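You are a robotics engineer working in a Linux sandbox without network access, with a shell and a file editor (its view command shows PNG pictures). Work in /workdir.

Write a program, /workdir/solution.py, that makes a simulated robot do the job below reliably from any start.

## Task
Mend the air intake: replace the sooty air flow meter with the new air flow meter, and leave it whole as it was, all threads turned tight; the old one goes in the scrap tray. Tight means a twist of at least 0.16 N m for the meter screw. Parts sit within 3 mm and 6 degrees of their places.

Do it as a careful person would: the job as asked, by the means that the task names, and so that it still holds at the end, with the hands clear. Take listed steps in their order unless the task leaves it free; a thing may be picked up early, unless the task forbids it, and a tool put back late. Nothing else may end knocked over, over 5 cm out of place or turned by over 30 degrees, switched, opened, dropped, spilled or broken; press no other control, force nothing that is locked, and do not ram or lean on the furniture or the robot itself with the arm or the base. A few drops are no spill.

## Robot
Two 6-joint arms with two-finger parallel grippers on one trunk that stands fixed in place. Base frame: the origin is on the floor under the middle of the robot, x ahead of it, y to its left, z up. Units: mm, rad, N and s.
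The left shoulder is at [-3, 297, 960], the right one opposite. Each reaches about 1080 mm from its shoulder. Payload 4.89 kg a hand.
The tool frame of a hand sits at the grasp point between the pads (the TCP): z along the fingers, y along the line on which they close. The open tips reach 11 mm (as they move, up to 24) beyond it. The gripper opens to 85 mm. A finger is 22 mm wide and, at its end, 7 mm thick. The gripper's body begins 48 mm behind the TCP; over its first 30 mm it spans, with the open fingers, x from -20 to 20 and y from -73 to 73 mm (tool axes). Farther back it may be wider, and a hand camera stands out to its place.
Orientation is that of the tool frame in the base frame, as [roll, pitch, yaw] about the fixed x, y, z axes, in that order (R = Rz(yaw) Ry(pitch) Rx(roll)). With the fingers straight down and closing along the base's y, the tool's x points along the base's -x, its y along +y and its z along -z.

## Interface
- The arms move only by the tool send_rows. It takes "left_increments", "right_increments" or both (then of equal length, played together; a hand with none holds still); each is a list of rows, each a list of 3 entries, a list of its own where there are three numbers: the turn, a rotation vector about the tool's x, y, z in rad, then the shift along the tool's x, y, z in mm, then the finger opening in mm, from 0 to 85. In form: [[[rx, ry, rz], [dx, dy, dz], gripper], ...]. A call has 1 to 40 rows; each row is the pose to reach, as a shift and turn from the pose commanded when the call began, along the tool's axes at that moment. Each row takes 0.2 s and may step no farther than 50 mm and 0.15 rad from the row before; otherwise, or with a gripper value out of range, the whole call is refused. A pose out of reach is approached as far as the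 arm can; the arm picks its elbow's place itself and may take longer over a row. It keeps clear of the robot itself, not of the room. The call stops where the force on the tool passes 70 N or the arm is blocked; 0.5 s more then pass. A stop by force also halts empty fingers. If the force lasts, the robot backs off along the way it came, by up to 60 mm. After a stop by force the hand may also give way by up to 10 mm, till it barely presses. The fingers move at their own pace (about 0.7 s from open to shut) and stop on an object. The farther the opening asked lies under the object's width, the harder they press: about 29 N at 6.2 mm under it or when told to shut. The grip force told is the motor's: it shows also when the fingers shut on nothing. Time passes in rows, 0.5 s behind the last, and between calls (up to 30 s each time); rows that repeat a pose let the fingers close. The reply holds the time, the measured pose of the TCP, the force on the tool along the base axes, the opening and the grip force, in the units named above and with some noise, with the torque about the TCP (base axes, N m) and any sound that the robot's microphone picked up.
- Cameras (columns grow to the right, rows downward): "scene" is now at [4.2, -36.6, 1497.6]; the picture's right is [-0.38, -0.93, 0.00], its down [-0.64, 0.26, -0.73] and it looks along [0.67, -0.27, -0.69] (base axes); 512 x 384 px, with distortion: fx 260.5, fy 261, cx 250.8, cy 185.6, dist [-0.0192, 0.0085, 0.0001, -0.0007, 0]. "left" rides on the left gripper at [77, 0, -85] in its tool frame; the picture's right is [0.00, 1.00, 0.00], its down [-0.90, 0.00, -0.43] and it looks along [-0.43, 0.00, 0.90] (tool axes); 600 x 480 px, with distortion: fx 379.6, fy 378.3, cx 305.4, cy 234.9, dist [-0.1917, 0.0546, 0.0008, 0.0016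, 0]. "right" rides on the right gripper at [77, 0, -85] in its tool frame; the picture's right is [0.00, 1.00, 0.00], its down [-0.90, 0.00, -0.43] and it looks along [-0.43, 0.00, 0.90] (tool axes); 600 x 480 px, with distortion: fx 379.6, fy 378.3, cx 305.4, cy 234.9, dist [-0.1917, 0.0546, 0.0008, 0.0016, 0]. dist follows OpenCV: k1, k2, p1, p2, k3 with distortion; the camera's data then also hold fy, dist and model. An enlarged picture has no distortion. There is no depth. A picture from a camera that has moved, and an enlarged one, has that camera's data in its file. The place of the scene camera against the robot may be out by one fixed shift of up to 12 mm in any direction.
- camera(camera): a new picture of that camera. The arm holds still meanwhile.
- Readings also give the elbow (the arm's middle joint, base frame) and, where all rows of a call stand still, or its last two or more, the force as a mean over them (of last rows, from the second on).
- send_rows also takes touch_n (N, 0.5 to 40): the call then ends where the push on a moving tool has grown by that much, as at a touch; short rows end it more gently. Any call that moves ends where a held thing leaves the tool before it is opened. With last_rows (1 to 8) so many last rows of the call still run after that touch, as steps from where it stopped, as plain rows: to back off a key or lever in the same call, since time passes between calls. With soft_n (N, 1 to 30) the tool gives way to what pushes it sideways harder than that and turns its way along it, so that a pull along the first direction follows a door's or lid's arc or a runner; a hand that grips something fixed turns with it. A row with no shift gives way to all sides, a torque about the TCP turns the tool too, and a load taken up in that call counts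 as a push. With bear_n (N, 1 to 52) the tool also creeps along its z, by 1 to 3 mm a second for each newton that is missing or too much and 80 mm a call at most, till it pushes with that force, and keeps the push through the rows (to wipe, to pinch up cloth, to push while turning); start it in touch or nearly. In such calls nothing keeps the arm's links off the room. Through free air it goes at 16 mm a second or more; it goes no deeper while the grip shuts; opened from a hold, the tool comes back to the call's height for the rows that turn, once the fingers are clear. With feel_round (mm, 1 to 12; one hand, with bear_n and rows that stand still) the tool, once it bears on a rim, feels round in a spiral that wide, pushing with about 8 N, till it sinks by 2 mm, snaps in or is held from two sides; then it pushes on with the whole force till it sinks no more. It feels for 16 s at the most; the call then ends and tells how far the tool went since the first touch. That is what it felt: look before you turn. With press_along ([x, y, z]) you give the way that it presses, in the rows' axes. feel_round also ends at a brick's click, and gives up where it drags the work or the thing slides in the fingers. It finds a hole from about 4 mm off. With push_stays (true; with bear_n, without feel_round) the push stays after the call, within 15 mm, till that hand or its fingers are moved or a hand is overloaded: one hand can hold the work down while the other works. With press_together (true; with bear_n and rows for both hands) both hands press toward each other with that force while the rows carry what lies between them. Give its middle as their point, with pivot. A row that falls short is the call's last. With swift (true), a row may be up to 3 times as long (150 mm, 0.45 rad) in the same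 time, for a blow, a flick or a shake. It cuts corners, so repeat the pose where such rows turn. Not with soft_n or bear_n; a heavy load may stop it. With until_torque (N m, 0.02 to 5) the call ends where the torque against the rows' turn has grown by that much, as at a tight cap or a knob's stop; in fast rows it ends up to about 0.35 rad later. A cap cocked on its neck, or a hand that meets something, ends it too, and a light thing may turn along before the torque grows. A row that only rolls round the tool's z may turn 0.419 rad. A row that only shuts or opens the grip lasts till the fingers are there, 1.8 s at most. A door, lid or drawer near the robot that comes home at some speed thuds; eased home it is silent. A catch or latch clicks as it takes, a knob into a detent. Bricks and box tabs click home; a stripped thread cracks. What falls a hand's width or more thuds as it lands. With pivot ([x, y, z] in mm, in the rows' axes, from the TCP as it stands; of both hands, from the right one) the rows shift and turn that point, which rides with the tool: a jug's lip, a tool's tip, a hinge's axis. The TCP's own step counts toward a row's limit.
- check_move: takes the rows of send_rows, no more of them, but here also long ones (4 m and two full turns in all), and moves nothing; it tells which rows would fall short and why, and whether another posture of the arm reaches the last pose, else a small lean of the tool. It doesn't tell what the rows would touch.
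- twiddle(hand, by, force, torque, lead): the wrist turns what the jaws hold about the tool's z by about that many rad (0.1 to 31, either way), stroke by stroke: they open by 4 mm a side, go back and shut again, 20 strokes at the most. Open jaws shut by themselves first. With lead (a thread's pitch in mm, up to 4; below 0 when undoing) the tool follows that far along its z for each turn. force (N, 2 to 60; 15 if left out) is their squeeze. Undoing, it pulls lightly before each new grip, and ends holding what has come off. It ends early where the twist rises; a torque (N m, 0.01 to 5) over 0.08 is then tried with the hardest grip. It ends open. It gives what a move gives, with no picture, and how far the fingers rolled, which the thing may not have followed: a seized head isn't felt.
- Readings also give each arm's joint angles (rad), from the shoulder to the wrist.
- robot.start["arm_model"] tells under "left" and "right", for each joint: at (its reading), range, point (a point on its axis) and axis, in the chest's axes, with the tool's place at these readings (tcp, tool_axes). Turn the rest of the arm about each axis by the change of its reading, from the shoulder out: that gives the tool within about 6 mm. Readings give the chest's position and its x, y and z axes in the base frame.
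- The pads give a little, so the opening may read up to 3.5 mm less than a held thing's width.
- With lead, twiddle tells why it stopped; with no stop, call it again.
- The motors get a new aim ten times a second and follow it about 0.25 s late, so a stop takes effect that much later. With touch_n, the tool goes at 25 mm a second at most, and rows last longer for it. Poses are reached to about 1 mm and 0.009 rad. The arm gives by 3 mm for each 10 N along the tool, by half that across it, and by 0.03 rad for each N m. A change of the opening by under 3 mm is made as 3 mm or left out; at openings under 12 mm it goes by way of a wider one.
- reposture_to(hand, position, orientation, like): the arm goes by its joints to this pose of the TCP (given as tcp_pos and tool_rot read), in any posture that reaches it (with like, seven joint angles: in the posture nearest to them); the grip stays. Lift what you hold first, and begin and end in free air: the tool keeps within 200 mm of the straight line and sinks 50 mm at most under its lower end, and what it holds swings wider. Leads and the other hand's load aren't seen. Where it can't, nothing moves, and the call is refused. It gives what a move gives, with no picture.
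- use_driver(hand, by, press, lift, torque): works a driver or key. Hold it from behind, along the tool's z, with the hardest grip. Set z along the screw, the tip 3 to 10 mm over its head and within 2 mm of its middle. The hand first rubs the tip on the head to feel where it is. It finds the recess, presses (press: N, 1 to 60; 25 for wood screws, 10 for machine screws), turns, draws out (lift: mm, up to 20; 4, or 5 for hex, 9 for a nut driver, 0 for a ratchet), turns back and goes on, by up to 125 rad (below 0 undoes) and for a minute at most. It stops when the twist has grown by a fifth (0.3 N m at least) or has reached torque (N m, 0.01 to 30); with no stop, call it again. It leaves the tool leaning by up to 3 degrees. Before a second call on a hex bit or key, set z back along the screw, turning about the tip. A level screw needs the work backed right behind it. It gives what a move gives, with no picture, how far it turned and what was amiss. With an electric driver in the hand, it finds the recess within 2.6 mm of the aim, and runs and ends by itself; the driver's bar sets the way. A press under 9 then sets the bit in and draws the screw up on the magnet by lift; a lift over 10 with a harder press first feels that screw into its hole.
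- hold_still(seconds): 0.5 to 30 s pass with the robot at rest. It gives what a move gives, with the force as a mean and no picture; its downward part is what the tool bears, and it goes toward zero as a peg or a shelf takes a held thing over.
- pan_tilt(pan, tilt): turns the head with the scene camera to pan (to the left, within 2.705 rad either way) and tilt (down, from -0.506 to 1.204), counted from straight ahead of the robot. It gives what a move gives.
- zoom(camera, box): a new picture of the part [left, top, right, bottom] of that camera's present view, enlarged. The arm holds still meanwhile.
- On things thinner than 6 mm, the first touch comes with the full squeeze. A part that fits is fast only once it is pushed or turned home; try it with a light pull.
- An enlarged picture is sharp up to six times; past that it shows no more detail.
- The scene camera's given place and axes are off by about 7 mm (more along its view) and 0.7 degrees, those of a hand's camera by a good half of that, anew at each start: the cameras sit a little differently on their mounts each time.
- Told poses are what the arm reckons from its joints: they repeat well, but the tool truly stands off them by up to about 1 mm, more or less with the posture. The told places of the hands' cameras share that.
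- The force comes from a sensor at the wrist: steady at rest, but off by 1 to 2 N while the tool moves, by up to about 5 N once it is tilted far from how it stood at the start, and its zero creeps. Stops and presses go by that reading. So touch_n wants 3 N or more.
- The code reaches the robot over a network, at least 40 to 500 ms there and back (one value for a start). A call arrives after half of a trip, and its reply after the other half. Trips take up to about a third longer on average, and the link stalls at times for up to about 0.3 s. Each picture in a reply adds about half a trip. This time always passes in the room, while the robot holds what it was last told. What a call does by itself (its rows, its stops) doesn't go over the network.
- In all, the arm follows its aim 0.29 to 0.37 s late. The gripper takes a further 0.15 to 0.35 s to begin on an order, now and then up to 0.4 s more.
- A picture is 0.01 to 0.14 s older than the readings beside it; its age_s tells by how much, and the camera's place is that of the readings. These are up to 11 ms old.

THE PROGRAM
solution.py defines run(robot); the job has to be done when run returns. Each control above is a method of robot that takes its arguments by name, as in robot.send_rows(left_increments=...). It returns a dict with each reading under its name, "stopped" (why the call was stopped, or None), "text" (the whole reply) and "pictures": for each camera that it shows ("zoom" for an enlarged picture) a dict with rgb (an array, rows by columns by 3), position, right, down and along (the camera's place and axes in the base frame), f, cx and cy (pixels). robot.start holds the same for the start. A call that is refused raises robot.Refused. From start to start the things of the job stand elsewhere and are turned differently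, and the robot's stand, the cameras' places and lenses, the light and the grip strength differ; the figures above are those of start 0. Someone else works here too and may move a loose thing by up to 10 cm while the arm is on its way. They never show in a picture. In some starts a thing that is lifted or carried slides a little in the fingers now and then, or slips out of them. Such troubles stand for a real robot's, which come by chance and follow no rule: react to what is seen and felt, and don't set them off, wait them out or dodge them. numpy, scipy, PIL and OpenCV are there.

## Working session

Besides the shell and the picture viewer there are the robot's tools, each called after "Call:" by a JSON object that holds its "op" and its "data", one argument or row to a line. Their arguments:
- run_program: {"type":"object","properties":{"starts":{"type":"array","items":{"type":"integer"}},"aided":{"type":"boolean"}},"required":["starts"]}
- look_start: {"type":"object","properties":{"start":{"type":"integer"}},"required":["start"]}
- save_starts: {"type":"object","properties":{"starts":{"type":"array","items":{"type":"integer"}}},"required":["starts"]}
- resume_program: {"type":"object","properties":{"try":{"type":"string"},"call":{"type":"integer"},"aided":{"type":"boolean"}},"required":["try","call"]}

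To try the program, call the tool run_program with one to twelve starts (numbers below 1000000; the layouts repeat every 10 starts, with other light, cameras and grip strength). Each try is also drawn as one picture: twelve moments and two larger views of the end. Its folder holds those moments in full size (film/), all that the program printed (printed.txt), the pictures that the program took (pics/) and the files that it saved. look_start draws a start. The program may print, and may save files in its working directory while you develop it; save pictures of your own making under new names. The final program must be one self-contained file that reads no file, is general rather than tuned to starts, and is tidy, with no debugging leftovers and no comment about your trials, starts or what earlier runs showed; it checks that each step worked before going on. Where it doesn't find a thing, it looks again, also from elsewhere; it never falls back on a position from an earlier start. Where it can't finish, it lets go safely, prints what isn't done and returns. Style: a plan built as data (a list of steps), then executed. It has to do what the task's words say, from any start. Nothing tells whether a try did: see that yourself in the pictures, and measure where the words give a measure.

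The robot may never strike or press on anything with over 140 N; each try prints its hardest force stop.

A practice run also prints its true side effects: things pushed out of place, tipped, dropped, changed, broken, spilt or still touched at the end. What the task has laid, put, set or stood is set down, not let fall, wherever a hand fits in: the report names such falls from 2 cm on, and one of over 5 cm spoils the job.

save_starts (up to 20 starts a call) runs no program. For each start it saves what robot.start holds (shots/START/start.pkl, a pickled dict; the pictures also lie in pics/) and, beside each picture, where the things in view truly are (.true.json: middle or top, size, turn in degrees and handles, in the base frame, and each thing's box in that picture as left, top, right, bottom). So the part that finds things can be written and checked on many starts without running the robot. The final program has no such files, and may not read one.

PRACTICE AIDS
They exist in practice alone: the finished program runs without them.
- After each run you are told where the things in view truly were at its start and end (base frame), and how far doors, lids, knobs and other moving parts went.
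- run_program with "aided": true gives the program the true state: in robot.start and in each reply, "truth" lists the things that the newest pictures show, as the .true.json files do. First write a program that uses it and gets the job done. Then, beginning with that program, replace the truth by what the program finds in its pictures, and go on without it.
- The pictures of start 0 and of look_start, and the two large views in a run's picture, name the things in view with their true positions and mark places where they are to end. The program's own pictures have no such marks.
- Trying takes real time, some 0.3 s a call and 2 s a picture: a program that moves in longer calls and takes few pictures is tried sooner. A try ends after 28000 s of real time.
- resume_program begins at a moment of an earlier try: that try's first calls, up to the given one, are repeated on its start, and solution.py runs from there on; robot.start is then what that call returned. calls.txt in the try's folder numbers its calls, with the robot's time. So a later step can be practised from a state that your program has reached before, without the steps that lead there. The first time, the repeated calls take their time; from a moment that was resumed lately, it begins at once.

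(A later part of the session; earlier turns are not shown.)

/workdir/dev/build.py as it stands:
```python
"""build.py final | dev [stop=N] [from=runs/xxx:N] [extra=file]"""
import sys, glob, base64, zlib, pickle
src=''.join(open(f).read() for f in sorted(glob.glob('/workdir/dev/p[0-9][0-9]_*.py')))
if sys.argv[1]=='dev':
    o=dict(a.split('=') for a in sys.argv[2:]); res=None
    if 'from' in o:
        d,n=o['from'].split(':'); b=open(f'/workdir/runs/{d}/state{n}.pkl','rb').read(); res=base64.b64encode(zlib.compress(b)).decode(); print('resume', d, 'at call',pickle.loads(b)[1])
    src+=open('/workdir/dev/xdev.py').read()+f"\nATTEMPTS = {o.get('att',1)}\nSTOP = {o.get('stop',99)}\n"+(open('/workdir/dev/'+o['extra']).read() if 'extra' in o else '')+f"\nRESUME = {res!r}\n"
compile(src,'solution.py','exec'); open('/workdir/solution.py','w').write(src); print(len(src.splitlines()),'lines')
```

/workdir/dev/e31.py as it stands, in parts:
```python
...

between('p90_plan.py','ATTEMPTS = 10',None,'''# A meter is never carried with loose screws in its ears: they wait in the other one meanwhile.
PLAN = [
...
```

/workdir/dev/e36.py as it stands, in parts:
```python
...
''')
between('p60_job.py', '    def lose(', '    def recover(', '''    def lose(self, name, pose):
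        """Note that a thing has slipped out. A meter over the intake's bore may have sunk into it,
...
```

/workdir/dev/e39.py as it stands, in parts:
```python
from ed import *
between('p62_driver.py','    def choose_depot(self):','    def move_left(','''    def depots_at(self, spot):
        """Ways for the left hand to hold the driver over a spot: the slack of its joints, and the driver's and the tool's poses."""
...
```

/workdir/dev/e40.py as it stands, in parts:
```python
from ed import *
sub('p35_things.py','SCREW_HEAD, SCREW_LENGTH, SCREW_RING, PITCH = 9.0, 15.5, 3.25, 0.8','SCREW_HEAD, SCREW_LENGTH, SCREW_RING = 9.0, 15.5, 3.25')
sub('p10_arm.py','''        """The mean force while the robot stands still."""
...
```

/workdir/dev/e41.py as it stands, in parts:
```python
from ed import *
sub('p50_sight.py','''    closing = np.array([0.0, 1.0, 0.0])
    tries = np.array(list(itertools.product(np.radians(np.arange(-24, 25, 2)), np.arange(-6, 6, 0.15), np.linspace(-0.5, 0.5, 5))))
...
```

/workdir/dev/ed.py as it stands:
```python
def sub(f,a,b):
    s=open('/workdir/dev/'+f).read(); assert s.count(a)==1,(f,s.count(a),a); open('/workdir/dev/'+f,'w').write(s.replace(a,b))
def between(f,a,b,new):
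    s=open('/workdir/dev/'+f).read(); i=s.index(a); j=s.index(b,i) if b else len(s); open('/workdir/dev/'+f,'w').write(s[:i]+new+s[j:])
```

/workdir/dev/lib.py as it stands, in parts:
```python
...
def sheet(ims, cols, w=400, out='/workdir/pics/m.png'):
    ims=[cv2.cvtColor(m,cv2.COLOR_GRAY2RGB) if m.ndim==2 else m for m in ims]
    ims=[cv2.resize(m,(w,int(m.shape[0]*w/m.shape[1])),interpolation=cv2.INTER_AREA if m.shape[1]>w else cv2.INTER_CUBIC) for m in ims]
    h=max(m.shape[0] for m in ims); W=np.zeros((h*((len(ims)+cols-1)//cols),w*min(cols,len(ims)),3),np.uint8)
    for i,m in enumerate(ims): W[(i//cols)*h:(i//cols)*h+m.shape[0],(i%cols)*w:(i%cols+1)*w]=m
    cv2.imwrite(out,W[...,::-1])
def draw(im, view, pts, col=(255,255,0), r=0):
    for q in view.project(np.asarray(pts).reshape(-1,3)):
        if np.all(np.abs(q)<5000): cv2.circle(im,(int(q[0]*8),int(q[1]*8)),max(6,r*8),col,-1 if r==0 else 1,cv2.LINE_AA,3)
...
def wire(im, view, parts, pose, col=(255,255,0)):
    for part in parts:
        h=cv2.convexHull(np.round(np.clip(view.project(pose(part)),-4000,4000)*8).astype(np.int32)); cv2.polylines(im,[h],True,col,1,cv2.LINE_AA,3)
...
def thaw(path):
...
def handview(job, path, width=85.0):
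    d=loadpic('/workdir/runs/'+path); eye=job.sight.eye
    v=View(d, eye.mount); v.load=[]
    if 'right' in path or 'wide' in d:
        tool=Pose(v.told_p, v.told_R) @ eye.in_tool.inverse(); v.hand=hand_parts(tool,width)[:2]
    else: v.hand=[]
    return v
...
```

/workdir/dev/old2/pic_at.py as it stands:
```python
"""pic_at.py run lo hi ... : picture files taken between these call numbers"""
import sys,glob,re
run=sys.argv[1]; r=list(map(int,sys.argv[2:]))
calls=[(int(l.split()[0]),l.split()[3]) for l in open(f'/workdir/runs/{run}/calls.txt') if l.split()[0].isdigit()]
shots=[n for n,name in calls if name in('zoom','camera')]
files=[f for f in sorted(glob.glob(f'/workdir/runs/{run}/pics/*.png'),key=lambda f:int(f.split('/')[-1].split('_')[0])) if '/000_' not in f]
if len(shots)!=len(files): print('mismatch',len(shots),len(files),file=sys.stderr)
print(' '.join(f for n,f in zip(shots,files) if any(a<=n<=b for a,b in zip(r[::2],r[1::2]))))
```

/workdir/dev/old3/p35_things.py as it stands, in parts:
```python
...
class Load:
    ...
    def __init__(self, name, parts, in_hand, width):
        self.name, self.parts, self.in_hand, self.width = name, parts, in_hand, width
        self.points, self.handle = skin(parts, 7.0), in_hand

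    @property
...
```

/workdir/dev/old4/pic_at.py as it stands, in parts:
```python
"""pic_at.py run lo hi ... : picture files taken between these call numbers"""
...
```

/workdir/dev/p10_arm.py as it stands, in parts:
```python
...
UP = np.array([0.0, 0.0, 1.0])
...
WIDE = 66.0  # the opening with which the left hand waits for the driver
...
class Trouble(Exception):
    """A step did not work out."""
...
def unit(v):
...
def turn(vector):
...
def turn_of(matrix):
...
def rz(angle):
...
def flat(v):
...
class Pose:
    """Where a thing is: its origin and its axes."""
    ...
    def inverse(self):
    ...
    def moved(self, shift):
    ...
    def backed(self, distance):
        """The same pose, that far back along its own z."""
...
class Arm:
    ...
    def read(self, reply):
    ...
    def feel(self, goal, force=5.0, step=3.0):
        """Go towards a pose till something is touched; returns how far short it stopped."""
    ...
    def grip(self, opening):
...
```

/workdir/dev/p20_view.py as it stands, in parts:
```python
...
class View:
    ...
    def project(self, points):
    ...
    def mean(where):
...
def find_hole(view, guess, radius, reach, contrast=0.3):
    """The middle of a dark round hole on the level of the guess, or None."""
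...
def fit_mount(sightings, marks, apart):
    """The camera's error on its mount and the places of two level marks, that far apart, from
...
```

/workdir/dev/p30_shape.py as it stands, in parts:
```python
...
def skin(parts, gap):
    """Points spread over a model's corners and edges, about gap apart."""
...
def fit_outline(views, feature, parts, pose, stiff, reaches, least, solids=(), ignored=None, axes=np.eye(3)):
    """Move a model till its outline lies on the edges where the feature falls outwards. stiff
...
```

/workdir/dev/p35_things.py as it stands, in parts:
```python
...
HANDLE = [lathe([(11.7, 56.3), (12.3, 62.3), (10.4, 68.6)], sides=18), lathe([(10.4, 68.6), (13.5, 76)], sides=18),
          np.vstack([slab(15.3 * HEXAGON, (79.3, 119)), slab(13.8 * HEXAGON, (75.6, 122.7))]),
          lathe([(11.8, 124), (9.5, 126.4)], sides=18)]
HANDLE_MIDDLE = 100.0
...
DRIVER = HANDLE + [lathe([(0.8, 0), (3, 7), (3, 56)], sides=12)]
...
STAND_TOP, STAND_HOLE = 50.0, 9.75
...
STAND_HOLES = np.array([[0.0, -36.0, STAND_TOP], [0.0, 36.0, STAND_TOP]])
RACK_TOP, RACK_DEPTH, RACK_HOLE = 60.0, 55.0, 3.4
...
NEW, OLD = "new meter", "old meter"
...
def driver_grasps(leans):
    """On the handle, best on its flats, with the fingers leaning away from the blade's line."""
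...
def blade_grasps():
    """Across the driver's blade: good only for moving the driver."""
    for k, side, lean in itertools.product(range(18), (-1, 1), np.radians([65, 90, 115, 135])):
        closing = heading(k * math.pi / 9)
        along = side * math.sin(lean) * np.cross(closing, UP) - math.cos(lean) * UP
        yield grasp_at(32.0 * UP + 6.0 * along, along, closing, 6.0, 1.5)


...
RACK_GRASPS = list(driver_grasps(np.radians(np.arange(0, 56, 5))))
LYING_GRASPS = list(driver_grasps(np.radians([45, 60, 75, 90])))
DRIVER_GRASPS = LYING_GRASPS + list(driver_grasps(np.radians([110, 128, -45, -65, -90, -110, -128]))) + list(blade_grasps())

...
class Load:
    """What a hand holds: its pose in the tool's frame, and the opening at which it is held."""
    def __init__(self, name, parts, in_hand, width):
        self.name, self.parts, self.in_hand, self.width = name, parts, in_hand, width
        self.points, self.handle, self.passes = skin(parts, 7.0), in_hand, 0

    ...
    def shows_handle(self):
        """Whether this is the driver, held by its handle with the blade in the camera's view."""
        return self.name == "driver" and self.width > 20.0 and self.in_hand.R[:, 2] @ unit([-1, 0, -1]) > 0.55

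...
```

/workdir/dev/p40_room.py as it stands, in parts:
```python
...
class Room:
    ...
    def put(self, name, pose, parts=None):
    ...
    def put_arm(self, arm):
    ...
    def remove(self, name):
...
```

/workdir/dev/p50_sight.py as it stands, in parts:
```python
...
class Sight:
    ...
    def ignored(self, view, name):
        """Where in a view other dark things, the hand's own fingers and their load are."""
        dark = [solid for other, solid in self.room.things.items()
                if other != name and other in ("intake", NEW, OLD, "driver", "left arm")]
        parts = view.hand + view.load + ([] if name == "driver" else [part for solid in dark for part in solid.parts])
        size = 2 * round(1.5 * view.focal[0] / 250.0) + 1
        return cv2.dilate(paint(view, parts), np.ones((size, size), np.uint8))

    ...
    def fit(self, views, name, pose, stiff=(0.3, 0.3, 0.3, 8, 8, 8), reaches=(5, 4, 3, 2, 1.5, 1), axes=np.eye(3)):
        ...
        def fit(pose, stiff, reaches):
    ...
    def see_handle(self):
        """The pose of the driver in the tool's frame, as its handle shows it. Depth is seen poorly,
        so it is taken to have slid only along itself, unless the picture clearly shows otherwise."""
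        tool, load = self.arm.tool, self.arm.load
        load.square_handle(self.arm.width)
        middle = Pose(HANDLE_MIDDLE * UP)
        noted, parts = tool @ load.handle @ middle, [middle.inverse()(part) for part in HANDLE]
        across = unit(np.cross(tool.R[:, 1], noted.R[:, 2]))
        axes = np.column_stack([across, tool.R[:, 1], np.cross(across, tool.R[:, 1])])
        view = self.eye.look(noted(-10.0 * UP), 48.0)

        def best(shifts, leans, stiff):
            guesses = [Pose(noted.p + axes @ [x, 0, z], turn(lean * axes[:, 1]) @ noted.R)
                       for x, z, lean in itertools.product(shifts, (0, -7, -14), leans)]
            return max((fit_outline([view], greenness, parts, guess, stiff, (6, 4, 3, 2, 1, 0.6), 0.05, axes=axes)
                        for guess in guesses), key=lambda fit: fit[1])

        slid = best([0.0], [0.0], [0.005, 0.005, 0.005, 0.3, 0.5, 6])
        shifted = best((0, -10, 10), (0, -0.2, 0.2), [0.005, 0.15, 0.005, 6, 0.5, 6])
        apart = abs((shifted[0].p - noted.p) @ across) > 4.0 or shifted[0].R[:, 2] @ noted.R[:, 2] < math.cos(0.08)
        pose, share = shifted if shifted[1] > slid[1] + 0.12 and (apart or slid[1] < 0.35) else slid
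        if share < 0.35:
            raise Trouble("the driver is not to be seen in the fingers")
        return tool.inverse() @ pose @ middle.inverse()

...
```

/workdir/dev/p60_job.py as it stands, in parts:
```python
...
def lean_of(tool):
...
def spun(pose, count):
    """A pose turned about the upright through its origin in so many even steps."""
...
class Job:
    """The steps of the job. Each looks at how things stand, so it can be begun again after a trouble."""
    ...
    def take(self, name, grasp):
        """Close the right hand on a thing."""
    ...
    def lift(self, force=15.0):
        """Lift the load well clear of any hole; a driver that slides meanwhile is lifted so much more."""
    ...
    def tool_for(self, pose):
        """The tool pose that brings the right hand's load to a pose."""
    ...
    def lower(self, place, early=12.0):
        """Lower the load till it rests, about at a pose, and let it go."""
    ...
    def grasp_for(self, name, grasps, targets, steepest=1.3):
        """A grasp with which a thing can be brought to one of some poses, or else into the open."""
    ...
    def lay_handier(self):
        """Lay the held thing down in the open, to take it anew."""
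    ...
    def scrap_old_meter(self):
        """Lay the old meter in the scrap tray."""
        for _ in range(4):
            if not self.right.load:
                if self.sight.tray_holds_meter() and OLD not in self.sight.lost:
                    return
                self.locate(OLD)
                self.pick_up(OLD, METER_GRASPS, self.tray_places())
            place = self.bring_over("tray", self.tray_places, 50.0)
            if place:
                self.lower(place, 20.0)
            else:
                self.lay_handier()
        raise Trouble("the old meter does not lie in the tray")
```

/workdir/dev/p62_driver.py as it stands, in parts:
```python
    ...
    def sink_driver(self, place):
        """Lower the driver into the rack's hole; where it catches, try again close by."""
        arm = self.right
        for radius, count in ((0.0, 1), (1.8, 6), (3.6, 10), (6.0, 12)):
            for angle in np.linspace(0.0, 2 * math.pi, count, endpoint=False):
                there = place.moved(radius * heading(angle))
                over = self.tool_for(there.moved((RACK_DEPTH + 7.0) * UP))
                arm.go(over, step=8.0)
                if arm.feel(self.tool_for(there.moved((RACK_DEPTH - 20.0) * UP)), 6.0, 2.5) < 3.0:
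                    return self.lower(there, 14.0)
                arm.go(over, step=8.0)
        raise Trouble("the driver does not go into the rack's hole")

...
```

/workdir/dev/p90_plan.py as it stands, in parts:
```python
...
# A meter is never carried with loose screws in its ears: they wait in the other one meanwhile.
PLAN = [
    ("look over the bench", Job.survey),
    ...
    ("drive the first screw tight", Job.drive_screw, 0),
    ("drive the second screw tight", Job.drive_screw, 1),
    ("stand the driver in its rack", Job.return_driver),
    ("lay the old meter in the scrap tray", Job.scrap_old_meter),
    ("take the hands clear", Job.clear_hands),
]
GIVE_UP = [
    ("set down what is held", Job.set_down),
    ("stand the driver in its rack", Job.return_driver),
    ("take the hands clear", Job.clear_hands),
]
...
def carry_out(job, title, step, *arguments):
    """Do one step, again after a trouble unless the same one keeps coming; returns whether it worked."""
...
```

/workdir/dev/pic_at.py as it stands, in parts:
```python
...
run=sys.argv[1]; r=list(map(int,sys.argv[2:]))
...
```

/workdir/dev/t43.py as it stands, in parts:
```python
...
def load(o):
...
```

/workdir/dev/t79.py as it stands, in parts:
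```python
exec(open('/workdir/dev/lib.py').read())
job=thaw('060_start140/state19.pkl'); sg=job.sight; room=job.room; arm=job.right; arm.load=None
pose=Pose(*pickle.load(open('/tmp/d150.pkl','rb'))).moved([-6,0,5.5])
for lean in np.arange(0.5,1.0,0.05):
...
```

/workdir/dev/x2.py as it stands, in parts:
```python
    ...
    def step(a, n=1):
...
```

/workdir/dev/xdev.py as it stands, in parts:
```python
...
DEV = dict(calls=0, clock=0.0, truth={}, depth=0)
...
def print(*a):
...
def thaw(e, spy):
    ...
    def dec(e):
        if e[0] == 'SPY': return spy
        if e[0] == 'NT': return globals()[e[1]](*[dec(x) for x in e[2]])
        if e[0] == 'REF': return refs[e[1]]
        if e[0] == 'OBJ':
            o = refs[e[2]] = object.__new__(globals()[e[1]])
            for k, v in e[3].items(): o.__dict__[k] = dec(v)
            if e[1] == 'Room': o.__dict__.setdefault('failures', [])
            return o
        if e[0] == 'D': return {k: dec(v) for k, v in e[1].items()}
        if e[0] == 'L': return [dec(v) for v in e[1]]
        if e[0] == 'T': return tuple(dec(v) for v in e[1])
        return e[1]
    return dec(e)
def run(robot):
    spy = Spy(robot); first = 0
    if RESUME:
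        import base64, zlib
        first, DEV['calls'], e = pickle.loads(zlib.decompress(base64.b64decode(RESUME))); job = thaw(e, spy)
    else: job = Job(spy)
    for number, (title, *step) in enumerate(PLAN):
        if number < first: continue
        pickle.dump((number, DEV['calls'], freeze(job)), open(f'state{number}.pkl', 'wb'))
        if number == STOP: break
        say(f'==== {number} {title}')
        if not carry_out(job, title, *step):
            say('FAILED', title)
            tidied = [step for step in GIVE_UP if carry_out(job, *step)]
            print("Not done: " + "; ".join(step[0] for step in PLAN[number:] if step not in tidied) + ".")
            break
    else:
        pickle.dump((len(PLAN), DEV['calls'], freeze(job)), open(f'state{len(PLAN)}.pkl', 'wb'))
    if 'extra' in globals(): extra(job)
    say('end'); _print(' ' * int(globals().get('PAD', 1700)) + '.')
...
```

```bash
cd /workdir; cat > dev/t83.py <<'EOF'
exec(open('/workdir/dev/lib.py').read())
import subprocess
def pics(run,*r): return [f.split('runs/')[1] for f in subprocess.run(['python3','dev/pic_at.py',run,*map(str,r)],capture_output=True,text=True).stdout.split()]
def calib(job,run,stand):
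    job.sight.eye.mount=np.zeros(6); marks=stand(STAND_HOLES); S=[]
    for f in [f for f in pics(run,5,40) if 'zoom' in f][:9]:
        v=handview(job,f)
        if np.linalg.norm(v.p-marks.mean(axis=0))>330: continue
        holes=[find_hole(v,m,STAND_HOLE,18.0) for m in marks]
        S+=[(v,k,v.project(h)) for k,h in enumerate(holes) if h is not None]
    m,marks,miss=fit_mount(S[:12],marks,72.0); print(len(S),m,miss.max()); job.sight.eye.mount=m
def fits(job,f,handle):
    view=handview(job,f); tool=Pose(view.told_p,view.told_R)@job.sight.eye.in_tool.inverse()
    middle = Pose(HANDLE_MIDDLE * UP)
    noted, parts = tool @ handle @ middle, [middle.inverse()(part) for part in HANDLE]
    across = unit(np.cross(tool.R[:, 1], noted.R[:, 2]))
    axes = np.column_stack([across, tool.R[:, 1], np.cross(across, tool.R[:, 1])])
    def best(shifts, leans, stiff, zs=(0,-7,-14)):
        guesses = [Pose(noted.p + axes @ [x, 0, z], turn(lean * axes[:, 1]) @ noted.R) for x, z, lean in itertools.product(shifts, zs, leans)]
        p,s=max((fit_outline([view], greenness, parts, guess, stiff, (6, 4, 3, 2, 1, 0.6), 0.05, axes=axes) for guess in guesses), key=lambda fit: fit[1])
        im=view.rgb.copy(); wire(im,view,parts,p); draw(im,view,[p(-100*UP)],(255,0,0),3); ims.append(im)
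        return round(s,2),((p.p-noted.p)@axes).round(1),np.degrees(turn_of(p.R@noted.R.T)@axes).round(1)
    return best
ims=[]
if __name__=='__main__':
    job=thaw('060_start147/state19.pkl'); calib(job,'061_start157',Pose([726,-33,740.3],rz(math.radians(-72))))
    g=[g for g in RACK_GRASPS if abs(lean_of(g.tool)-math.radians(55))<0.01 and g.cost==0][0]
    for n in (609,613,691,721):
        b=fits(job,f'061_start157/pics/{n}_zoom.png',g.tool.inverse())
        print(n,b([0.0], [0.0], [0.005, 0.005, 0.005, 0.3, 0.5, 6]),b((0, -10, 10), (0, -0.2, 0.2), [0.005, 0.15, 0.005, 6, 0.5, 6]))
    job=thaw('060_start141/state19.pkl'); calib(job,'061_start161',Pose([663,-60,740.3],rz(math.radians(-19))))
    g=[g for g in RACK_GRASPS if lean_of(g.tool)<0.01 and g.cost==0][0]
    for n in (441,468):
        b=fits(job,f'061_start161/pics/{n}_zoom.png',g.tool.inverse())
        print(n,b([0.0], [0.0], [0.005, 0.005, 0.005, 0.3, 0.5, 6],(-21,-28,-35,-42)),b((0, -10, 10), (0, -0.2, 0.2), [0.1, 0.15, 0.1, 6, 3, 6],(-21,-28,-35,-42)))
    sheet(ims,4,450)
EOF
python3 dev/t83.py
```

```text
12 [-0.002 -0.001 -0.002  2.353  1.368 -5.863] 0.13731288016900173
609 (np.float64(0.34), array([ 0.4, -0.2, -4.2]), array([ 0., -0.,  0.])) (np.float64(0.9), array([ 6.7, -0.2, -2.8]), array([0.1, 3.4, 0. ]))
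613 (np.float64(0.33), array([ 0.3, -0.4, -4. ]), array([ 0.1, -0. ,  0.1])) (np.float64(0.86), array([ 6.7, -0.2, -2.7]), array([0. , 5.4, 0. ]))
691 (np.float64(0.34), array([ 0.3, -0.4, -4.2]), array([ 0.1, -0. ,  0.1])) (np.float64(0.84), array([ 6.8, -0.2, -2.8]), array([0.2, 2.2, 0. ]))
721 (np.float64(0.42), array([ 0.5, -0.2, -3.3]), array([ 0.1, -0.1,  0. ])) (np.float64(0.83), array([ 6.1, -0.2, -2.1]), array([0.1, 5.3, 0. ]))
12 [ 0.    -0.005 -0.001  3.244  0.505 -3.632] 0.15285647203392116
441 (np.float64(0.43), array([  0. ,   0.3, -44.8]), array([ 0.1, -0. , -0. ])) (np.float64(0.85), array([ -1. ,   1.4, -43.5]), array([ 4.6, -0.7,  0.3]))
468 (np.float64(0.43), array([  0.1,   0.3, -44.1]), array([ 0.1,  0. , -0. ])) (np.float64(0.79), array([ -0.2,   1.2, -43.7]), array([ 4.8,  0. , -1.7]))
```

View /workdir/pics/m.png

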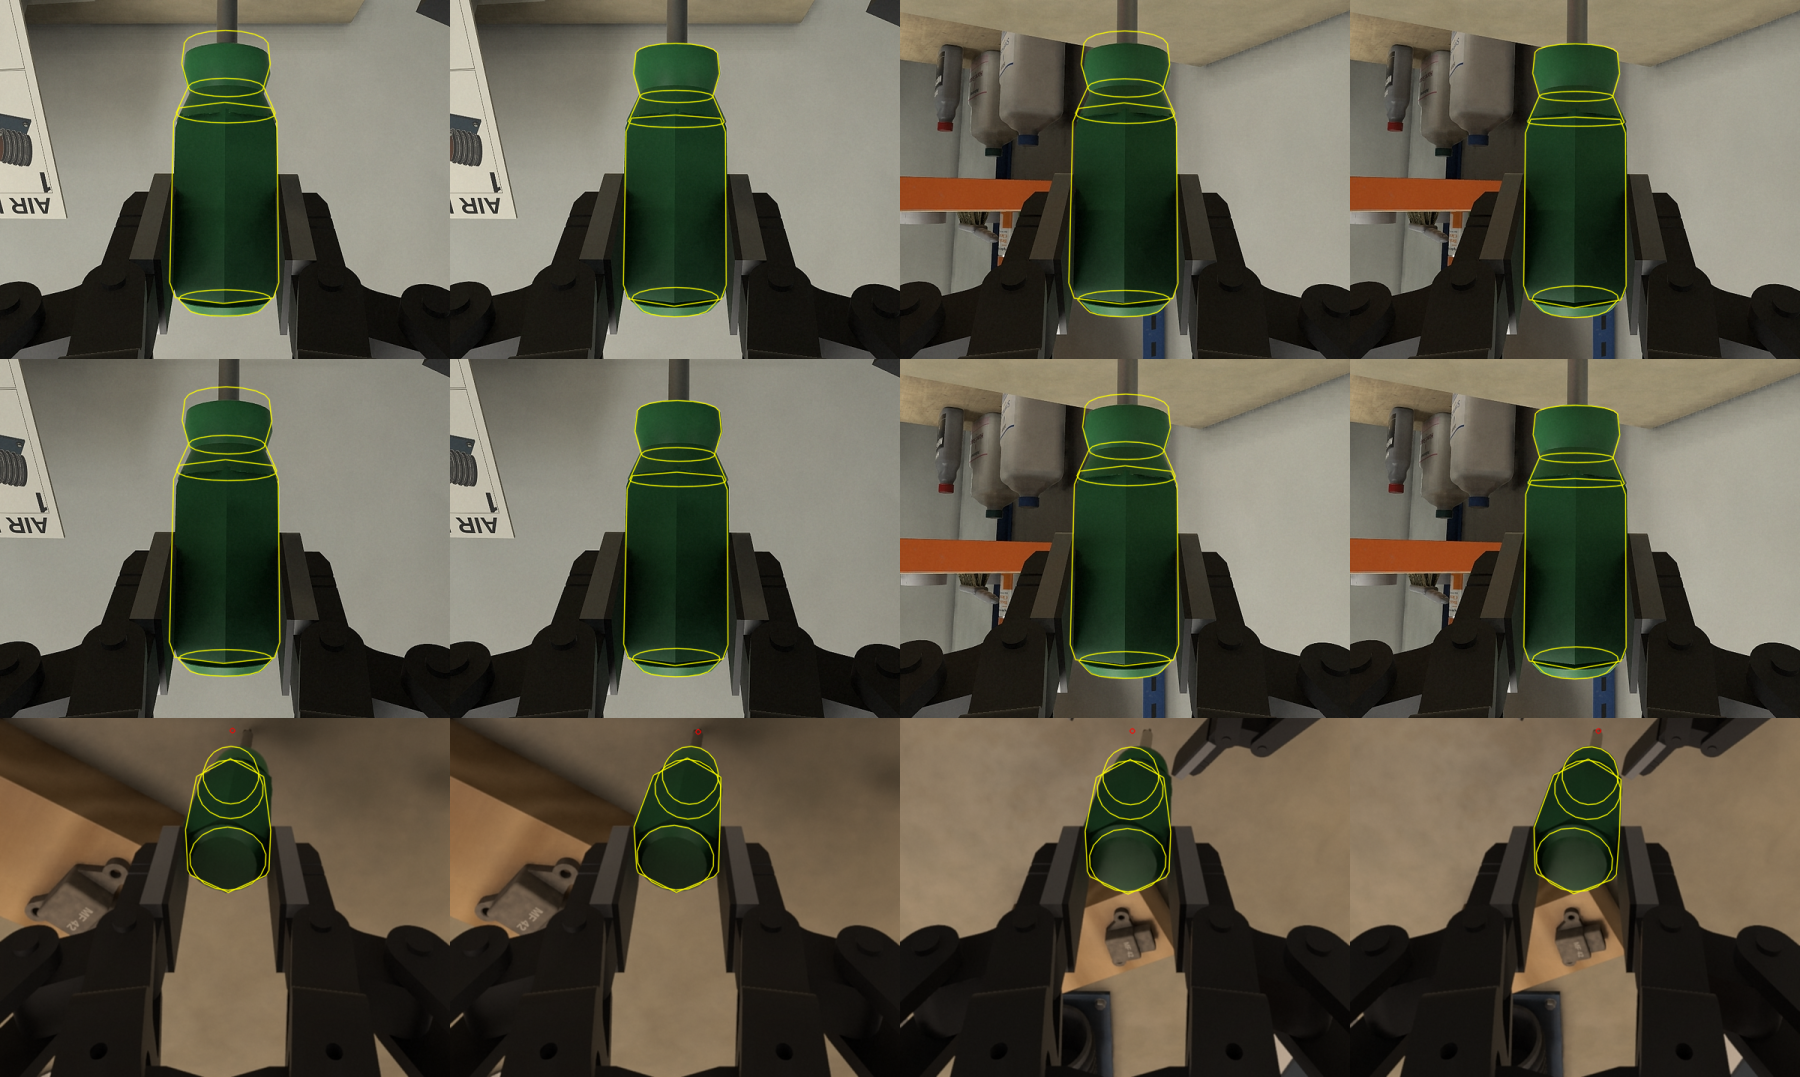

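```bash
cd /workdir; cat > dev/t84.py <<'EOF'
src=open('/workdir/dev/t83.py').read().split("if __name__")[0].replace("print(len(S),m,miss.max())","print(len(S),m,miss.max(),marks)")
exec(src)
job=thaw('060_start147/state19.pkl')
g=[g for g in RACK_GRASPS if abs(lean_of(g.tool)-math.radians(55))<0.01 and g.cost==0][0]
def both(f,handle):
    b=fits(job,f,handle); print(f,b([0.0], [0.0], [0.005, 0.005, 0.005, 0.3, 0.5, 6]),b((0, -10, 10), (0, -0.2, 0.2), [0.005, 0.15, 0.005, 6, 0.5, 6]),b((0, -10, 10), (0,), [0.005, 0.005, 0.005, 6, 0.5, 6]))
    v=handview(job,f,26.6)
    for k in (1,2,3): wire(ims[-k],v,v.hand,Pose(np.zeros(3)),(0,255,255))
both('060_start147/pics/550_zoom.png',g.tool.inverse())
calib(job,'061_start157',Pose([726,-33,740.3],rz(math.radians(-72))))
both('061_start157/pics/613_zoom.png',g.tool.inverse())
g0=[g for g in RACK_GRASPS if lean_of(g.tool)<0.01 and g.cost==0][0]
both('061_start157/pics/583_zoom.png',g0.tool.inverse())
# driver in the left hand before the grasp
views=[handview(job,f'061_start157/pics/{n}_zoom.png',60.) for n in (598,601,604)]
tool=Pose(views[2].told_p,views[2].told_R)@job.sight.eye.in_tool.inverse(); aimed=tool.backed(-55)@g.tool.inverse(); print('aimed',aimed)
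job.right.load=None; job.room.remove('left arm')
for V in (views[:2],views,views[2:]): print(job.sight.fit(V,'driver',aimed,(0.05, 0.05, 0.1, 3, 3, 3), (5, 3, 2, 1.5, 1, 0.6)))
print([(v.p,v.R[:,2]) for v in views])
sheet(ims,3,500)
EOF
python3 dev/t84.py
```

```text
060_start147/pics/550_zoom.png (np.float64(0.45), array([ 0.4,  0.2, -3.7]), array([ 0.2, -0. ,  0. ])) (np.float64(0.9), array([ 5.3,  0.6, -2.2]), array([-0.1,  3.4, -0. ])) (np.float64(0.82), array([ 5.1,  0.5, -2.3]), array([-0.1,  0.1, -0. ]))
12 [-0.002 -0.001 -0.002  2.353  1.368 -5.863] 0.13731288016900173 [[691.38  -44.197 790.088]
 [759.956 -22.268 790.085]]
061_start157/pics/613_zoom.png (np.float64(0.33), array([ 0.3, -0.4, -4. ]), array([ 0.1, -0. ,  0.1])) (np.float64(0.86), array([ 6.7, -0.2, -2.7]), array([0. , 5.4, 0. ])) (np.float64(0.79), array([ 6.6, -0.3, -2.9]), array([0. , 0.1, 0. ]))
061_start157/pics/583_zoom.png (np.float64(0.78), array([ 0.5, -0.3, -0.1]), array([ 0.1, -0.2,  0. ])) (np.float64(0.85), array([ 2.4, -0.3, -1.6]), array([-0. ,  1.2,  0. ])) (np.float64(0.82), array([ 1.5, -0.4, -0.9]), array([0. , 0.2, 0.1]))
aimed P([562.995 123.46  809.779] y44.6 t0.4)
(P([565.441 126.256 806.514] y44.6 t0.3), np.float64(0.789272030651341))
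(P([565.806 126.148 806.265] y44.9 t0.1), np.float64(0.7716346153846154))
(P([565.679 125.818 806.104] y45.1 t0.4), np.float64(0.7605633802816901))
[(array([ 679.838,   19.04 , 1023.413]), array([-0.649,  0.594, -0.475])), (array([ 415.516,   81.396, 1023.917]), array([ 0.838,  0.263, -0.478])), (array([439.108,   3.67 , 938.252]), array([ 0.702,  0.693, -0.167]))]
```

View /workdir/pics/m.png

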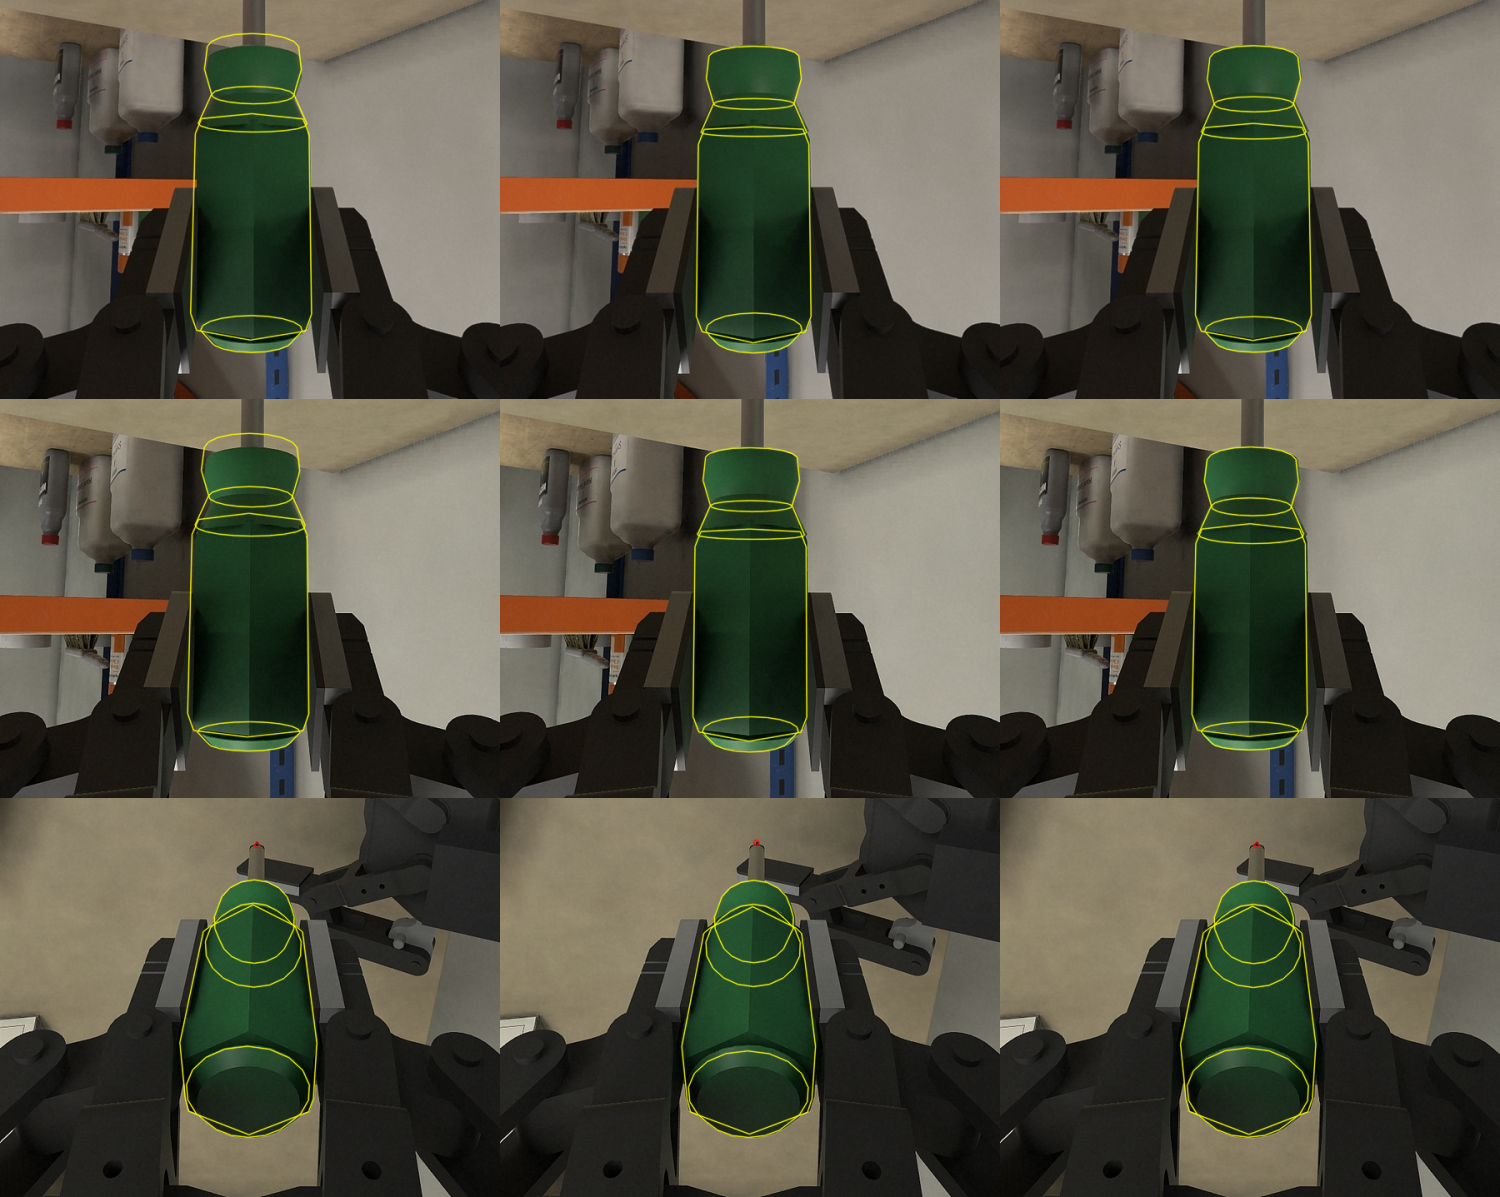

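```bash
cd /workdir/dev && mkdir -p old7 && cp p*.py xdev.py old7/ && cat > e42.py <<'EOF'
from ed import *
between('p50_sight.py','        def best(shifts, leans, stiff):','        return tool.inverse() @ pose @ middle.inverse()','''        def best(stiff, shifts=(0,), leans=(0,), slides=(0, -7, -14)):
            guesses = [Pose(noted.p + axes @ [x, 0, z], turn(lean * axes[:, 1]) @ noted.R)
                       for x, z, lean in itertools.product(shifts, slides, leans)]
            return max((fit_outline([view], greenness, parts, guess, stiff, (6, 4, 3, 2, 1, 0.6), 0.05, axes=axes)
                        for guess in guesses), key=lambda fit: fit[1])

        slid = best([0.005, 0.005, 0.005, 0.3, 0.5, 6])
        shifted = best([0.005, 0.15, 0.005, 6, 0.5, 6], (0, -10, 10), (0, -0.2, 0.2))
        if abs(unit(noted.p - view.p) @ noted.R[:, 2]) < 0.6:  # side-on, a lean towards the camera hardly shows
            straight = best([0.005, 0.005, 0.005, 6, 0.5, 6], (0, -10, 10))
            shifted = shifted if shifted[1] > straight[1] + 0.14 else straight
        apart = abs((shifted[0].p - noted.p) @ across) > 4.0 or shifted[0].R[:, 2] @ noted.R[:, 2] < math.cos(0.08)
        pose, share = shifted if shifted[1] > slid[1] + 0.12 and (apart or slid[1] < 0.35) else slid
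        if share < 0.5:
            dangling = best([0.1, 0.15, 0.1, 6, 3, 6], slides=(-21, -28, -35, -42))
            pose, share = dangling if dangling[1] > max(0.5, share + 0.2) else (pose, share)
        if share < 0.35:
            load.unseen += 1
            raise Trouble("the driver is not to be seen in the fingers")
''')
sub('p35_things.py','self.points, self.handle, self.passes = skin(parts, 7.0), in_hand, 0','''self.points, self.handle = skin(parts, 7.0), in_hand
        self.passes = self.unseen = 0''')
sub('p35_things.py','''        return self.name == "driver" and self.width > 20.0 and self.in_hand.R[:, 2] @ unit([-1, 0, -1]) > 0.55''',
'''        return self.name == "driver" and self.width > 20.0 and self.unseen < 2 \\
            and self.in_hand.R[:, 2] @ unit([-1, 0, -1]) > 0.55''')
sub('p35_things.py','''LYING_GRASPS = list(driver_grasps(np.radians([45, 60, 75, 90])))
DRIVER_GRASPS = LYING_GRASPS + list(driver_grasps(np.radians([110, 128, -45, -65, -90, -110, -128]))) + list(blade_grasps())''',
'''LYING_GRASPS = list(driver_grasps(np.radians([45, 50, 55, 60, 75, 90])))
DRIVER_GRASPS = LYING_GRASPS + list(blade_grasps())
DRIVER_GRASPS += driver_grasps(np.radians([110, 122, 128, -45, -52, -58, -65, -90, -110, -122, -128]))''')
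sub('p35_things.py','np.radians([65, 90, 115, 135])','np.radians([55, 65, 90, 115, 125, 135])')
sub('p62_driver.py','''        """Lower the driver into the rack's hole; where it catches, try again close by."""''',
'''        """Lower the driver into the rack's hole: where it catches on the top, try again close by;
        once it is in, give way to the hole's wall."""''')
sub('p62_driver.py','''                if arm.feel(self.tool_for(there.moved((RACK_DEPTH - 20.0) * UP)), 6.0, 2.5) < 3.0:
                    return self.lower(there, 14.0)
''','''                free = arm.force
                if arm.feel(self.tool_for(there.moved((RACK_DEPTH - 20.0) * UP)), 6.0, 2.5) < 3.0:
                    for height in (30.0, 24.0, 18.0, 12.0):
                        there = there.moved(np.clip(0.25 * flat(arm.force - free), -1.2, 1.2))
                        arm.feel(self.tool_for(there.moved(height * UP)), 12.0, 2.5)
                    return self.lower(there, 14.0)
''')
sub('p60_job.py','''        """Lay the old meter in the scrap tray."""
''','''        """Lay the old meter in the scrap tray."""
        if self.right.load and self.right.load.name != OLD:
            self.lay_handier()
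''')
sub('p90_plan.py','PLAN = [','WORK = [')
sub('p90_plan.py','''    ("drive the second screw tight", Job.drive_screw, 1),
''','''    ("drive the second screw tight", Job.drive_screw, 1),
]
# Each of the closing steps is tried whether or not the one before it worked.
FINISH = [
''')
s=open('p90_plan.py').read()
s=s[:s.index('def run(robot):')]+'''def run(robot):
    job = Job(robot)
    done = list(itertools.takewhile(lambda step: carry_out(job, *step), WORK))
    done += [step for step in (FINISH if done == WORK else GIVE_UP) if carry_out(job, *step)]
    missing = [step[0] for step in WORK + FINISH if step not in done]
    print("Not done: " + "; ".join(missing) + "." if missing else "Done.")
'''
open('p90_plan.py','w').write(s)
sub('xdev.py','def run(robot):','PLAN = WORK + FINISH\ndef run(robot):')
sub('xdev.py',"            if e[1] == 'Room': o.__dict__.setdefault('failures', [])\n","            if e[1] == 'Room': o.__dict__.setdefault('failures', [])\n            if e[1] == 'Load': o.__dict__.setdefault('unseen', 0)\n")
sub('lib.py',"            if e[1] == 'Room': o.__dict__.setdefault('failures', [])\n","            if e[1] == 'Room': o.__dict__.setdefault('failures', [])\n            if e[1] == 'Load': o.__dict__.setdefault('unseen', 0)\n")
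EOF
python3 e42.py && cat ed.py && sed -n '/def see_handle/,/def inspect_driver/p' p50_sight.py && tail -42 p90_plan.py
cat > t85.py <<'EOF'
src=open('/workdir/dev/t83.py').read().split("if __name__")[0]; exec(src)
def see(job,f,in_hand,width=26.6):
    view=handview(job,f); arm=job.right; arm.tool=Pose(view.told_p,view.told_R)@job.sight.eye.in_tool.inverse(); arm.width=width
    arm.load=Load('driver',DRIVER,in_hand,width); job.sight.eye.look=lambda *a: view
    t=time.time()
    try: r=job.sight.see_handle()
    except Trouble as e: r=e
    print(f,in_hand,'->',r,round(time.time()-t,2))
job=thaw('060_start147/state19.pkl'); calib(job,'061_start157',Pose([726,-33,740.3],rz(math.radians(-72))))
g=[g for g in RACK_GRASPS if abs(lean_of(g.tool)-math.radians(55))<0.01 and g.cost==0.5][0]
for n in (609,613,691,721): see(job,f'061_start157/pics/{n}_zoom.png',g.tool.inverse())
job=thaw('060_start141/state19.pkl'); calib(job,'061_start161',Pose([663,-60,740.3],rz(math.radians(-19))))
g=[g for g in RACK_GRASPS if lean_of(g.tool)<0.01 and g.cost==0][0]
for n in (437,441,468): see(job,f'061_start161/pics/{n}_zoom.png',g.tool.inverse())
job=thaw('060_start140/state19.pkl'); job.right.load=None
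pose=Pose(*pickle.load(open('/tmp/d150.pkl','rb'))).moved([-6,0,5.5]); job.room.put('driver',pose)
t=time.time(); g=job.grasp_for('driver',LYING_GRASPS,spun(job.depot,6),1.7); print(pose@g.tool,g.width,g.cost,time.time()-t)
EOF
cd .. && python3 dev/t85.py
```

```text
def sub(f,a,b):
    s=open('/workdir/dev/'+f).read(); assert s.count(a)==1,(f,s.count(a),a); open('/workdir/dev/'+f,'w').write(s.replace(a,b))
def between(f,a,b,new):
    s=open('/workdir/dev/'+f).read(); i=s.index(a); j=s.index(b,i) if b else len(s); open('/workdir/dev/'+f,'w').write(s[:i]+new+s[j:])
    def see_handle(self):
        """The pose of the driver in the tool's frame, as its handle shows it. Depth is seen poorly,
        so it is taken to have slid only along itself, unless the picture clearly shows otherwise."""
        tool, load = self.arm.tool, self.arm.load
        load.square_handle(self.arm.width)
        middle = Pose(HANDLE_MIDDLE * UP)
        noted, parts = tool @ load.handle @ middle, [middle.inverse()(part) for part in HANDLE]
        across = unit(np.cross(tool.R[:, 1], noted.R[:, 2]))
        axes = np.column_stack([across, tool.R[:, 1], np.cross(across, tool.R[:, 1])])
        view = self.eye.look(noted(-10.0 * UP), 48.0)

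        def best(stiff, shifts=(0,), leans=(0,), slides=(0, -7, -14)):
            guesses = [Pose(noted.p + axes @ [x, 0, z], turn(lean * axes[:, 1]) @ noted.R)
                       for x, z, lean in itertools.product(shifts, slides, leans)]
            return max((fit_outline([view], greenness, parts, guess, stiff, (6, 4, 3, 2, 1, 0.6), 0.05, axes=axes)
                        for guess in guesses), key=lambda fit: fit[1])

        slid = best([0.005, 0.005, 0.005, 0.3, 0.5, 6])
        shifted = best([0.005, 0.15, 0.005, 6, 0.5, 6], (0, -10, 10), (0, -0.2, 0.2))
        if abs(unit(noted.p - view.p) @ noted.R[:, 2]) < 0.6:  # side-on, a lean towards the camera hardly shows
            straight = best([0.005, 0.005, 0.005, 6, 0.5, 6], (0, -10, 10))
            shifted = shifted if shifted[1] > straight[1] + 0.14 else straight
        apart = abs((shifted[0].p - noted.p) @ across) > 4.0 or shifted[0].R[:, 2] @ noted.R[:, 2] < math.cos(0.08)
        pose, share = shifted if shifted[1] > slid[1] + 0.12 and (apart or slid[1] < 0.35) else slid
        if share < 0.5:
            dangling = best([0.1, 0.15, 0.1, 6, 3, 6], slides=(-21, -28, -35, -42))
            pose, share = dangling if dangling[1] > max(0.5, share + 0.2) else (pose, share)
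        if share < 0.35:
            load.unseen += 1
            raise Trouble("the driver is not to be seen in the fingers")
        return tool.inverse() @ pose @ middle.inverse()

    def inspect_driver(self):
    ("set the first screw in the new meter", Job.move_screw, 0, OLD, NEW),
    ("set the second screw in the new meter", Job.move_screw, 1, OLD, NEW),
    ("drive the first screw tight", Job.drive_screw, 0),
    ("drive the second screw tight", Job.drive_screw, 1),
]
# Each of the closing steps is tried whether or not the one before it worked.
FINISH = [
    ("stand the driver in its rack", Job.return_driver),
    ("lay the old meter in the scrap tray", Job.scrap_old_meter),
    ("take the hands clear", Job.clear_hands),
]
GIVE_UP = [
    ("set down what is held", Job.set_down),
    ("stand the driver in its rack", Job.return_driver),
    ("take the hands clear", Job.clear_hands),
]
ATTEMPTS, ALIKE = 30, 7


def carry_out(job, title, step, *arguments):
    """Do one step, again after a trouble unless the same one keeps coming; returns whether it worked."""
    troubles = collections.Counter()
    while sum(troubles.values()) < ATTEMPTS and ALIKE not in troubles.values():
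        try:
            if troubles:
                job.recover()
            step(job, *arguments)
            return True
        except Exception as trouble:
            print(f"{title}: {trouble}")
            troubles[str(trouble)] += 1
            if isinstance(trouble, Slipped):
                job.lose(trouble.name, trouble.pose)
    return False


def run(robot):
    job = Job(robot)
    done = list(itertools.takewhile(lambda step: carry_out(job, *step), WORK))
    done += [step for step in (FINISH if done == WORK else GIVE_UP) if carry_out(job, *step)]
    missing = [step[0] for step in WORK + FINISH if step not in done]
    print("Not done: " + "; ".join(missing) + "." if missing else "Done.")
12 [-0.002 -0.001 -0.002  2.353  1.368 -5.863] 0.13731288016900173
061_start157/pics/609_zoom.png P([83.419 -0.    73.98 ] y180.0 t125.0) -> P([83.402 -0.086 74.588] y180.0 t125.0) 0.29
061_start157/pics/613_zoom.png P([83.419 -0.    73.98 ] y180.0 t125.0) -> P([83.496 -0.136 74.287] y-180.0 t125.0) 0.32
061_start157/pics/691_zoom.png P([83.419 -0.    73.98 ] y180.0 t125.0) -> P([83.469  0.264 74.621] y179.9 t125.1) 0.31
061_start157/pics/721_zoom.png P([83.419 -0.    73.98 ] y180.0 t125.0) -> P([87.095 -0.063 66.422] y180.0 t119.1) 0.34
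12 [ 0.    -0.005 -0.001  3.244  0.505 -3.632] 0.15285647203392116
061_start161/pics/437_zoom.png P([ 0.    0.   98.57] y180.0 t180.0) -> P([ 0.721  0.206 99.598] y180.0 t179.7) 0.23
061_start161/pics/441_zoom.png P([ 0.    0.   98.57] y180.0 t180.0) -> P([ -0.14    9.403 141.792] y179.6 t175.4) 0.27
061_start161/pics/468_zoom.png P([ 0.    0.   98.57] y180.0 t180.0) -> P([  0.163   9.538 141.983] y-178.5 t175.2) 0.24
P([1078.729 -263.727  771.421] y29.3 t145.1) 30.5 2.0 0.16761350631713867
```

```bash
cd /workdir/dev && cat > e43.py <<'EOF'
from ed import *
between('p50_sight.py','        if abs(unit(noted.p - view.p) @ noted.R[:, 2]) < 0.6:','        apart = ','''        side_on = abs(unit(noted.p - view.p) @ noted.R[:, 2]) < 0.6
        if side_on and shifted[0].R[:, 2] @ noted.R[:, 2] > math.cos(0.17):  # so small a lean cannot be told from there
            shifted = best([0.005, 0.005, 0.005, 6, 0.5, 6], (0, -10, 10))
''')
EOF
python3 e43.py; cd .. && python3 dev/t85.py; cat > dev/x8.py <<'EOF'
# test: first grasp from the left hand is 41 mm too high; rack aim is 3 mm off
_tfl = Job.take_from_left
def tfl(job, grasp):
    if not DEV.get('high'):
        DEV['high'] = 1
        job.room.put('driver', job.room['driver'].moved(33.0 * UP)); job.sight.still_there = lambda n: True
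        try: job.take('driver', grasp)
        finally: del job.sight.still_there
        job.left.load = None; job.left.grip(WIDE); job.room.put_arm(job.left); job.lift(); return
    _tfl(job, grasp)
Job.take_from_left = tfl
_sink = Job.sink_driver
def sink(job, place): return _sink(job, place.moved([5.5, -4.5, 0]))
Job.sink_driver = sink
EOF
cd dev && python3 build.py dev att=30 from=060_start147:17 extra=x8.py
```

```text
12 [-0.002 -0.001 -0.002  2.353  1.368 -5.863] 0.13731288016900173
061_start157/pics/609_zoom.png P([83.419 -0.    73.98 ] y180.0 t125.0) -> P([83.402 -0.086 74.588] y180.0 t125.0) 0.31
061_start157/pics/613_zoom.png P([83.419 -0.    73.98 ] y180.0 t125.0) -> P([83.496 -0.136 74.287] y-180.0 t125.0) 0.31
061_start157/pics/691_zoom.png P([83.419 -0.    73.98 ] y180.0 t125.0) -> P([83.469  0.264 74.621] y179.9 t125.1) 0.31
061_start157/pics/721_zoom.png P([83.419 -0.    73.98 ] y180.0 t125.0) -> P([82.919 -0.111 73.811] y180.0 t125.0) 0.29
12 [ 0.    -0.005 -0.001  3.244  0.505 -3.632] 0.15285647203392116
061_start161/pics/437_zoom.png P([ 0.    0.   98.57] y180.0 t180.0) -> P([ 0.721  0.206 99.598] y180.0 t179.7) 0.22
061_start161/pics/441_zoom.png P([ 0.    0.   98.57] y180.0 t180.0) -> P([ -0.14    9.403 141.792] y179.6 t175.4) 0.27
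061_start161/pics/468_zoom.png P([ 0.    0.   98.57] y180.0 t180.0) -> P([  0.163   9.538 141.983] y-178.5 t175.2) 0.26
P([1078.729 -263.727  771.421] y29.3 t145.1) 30.5 2.0 0.1670985221862793
resume 060_start147 at call 371
2746 lines
```

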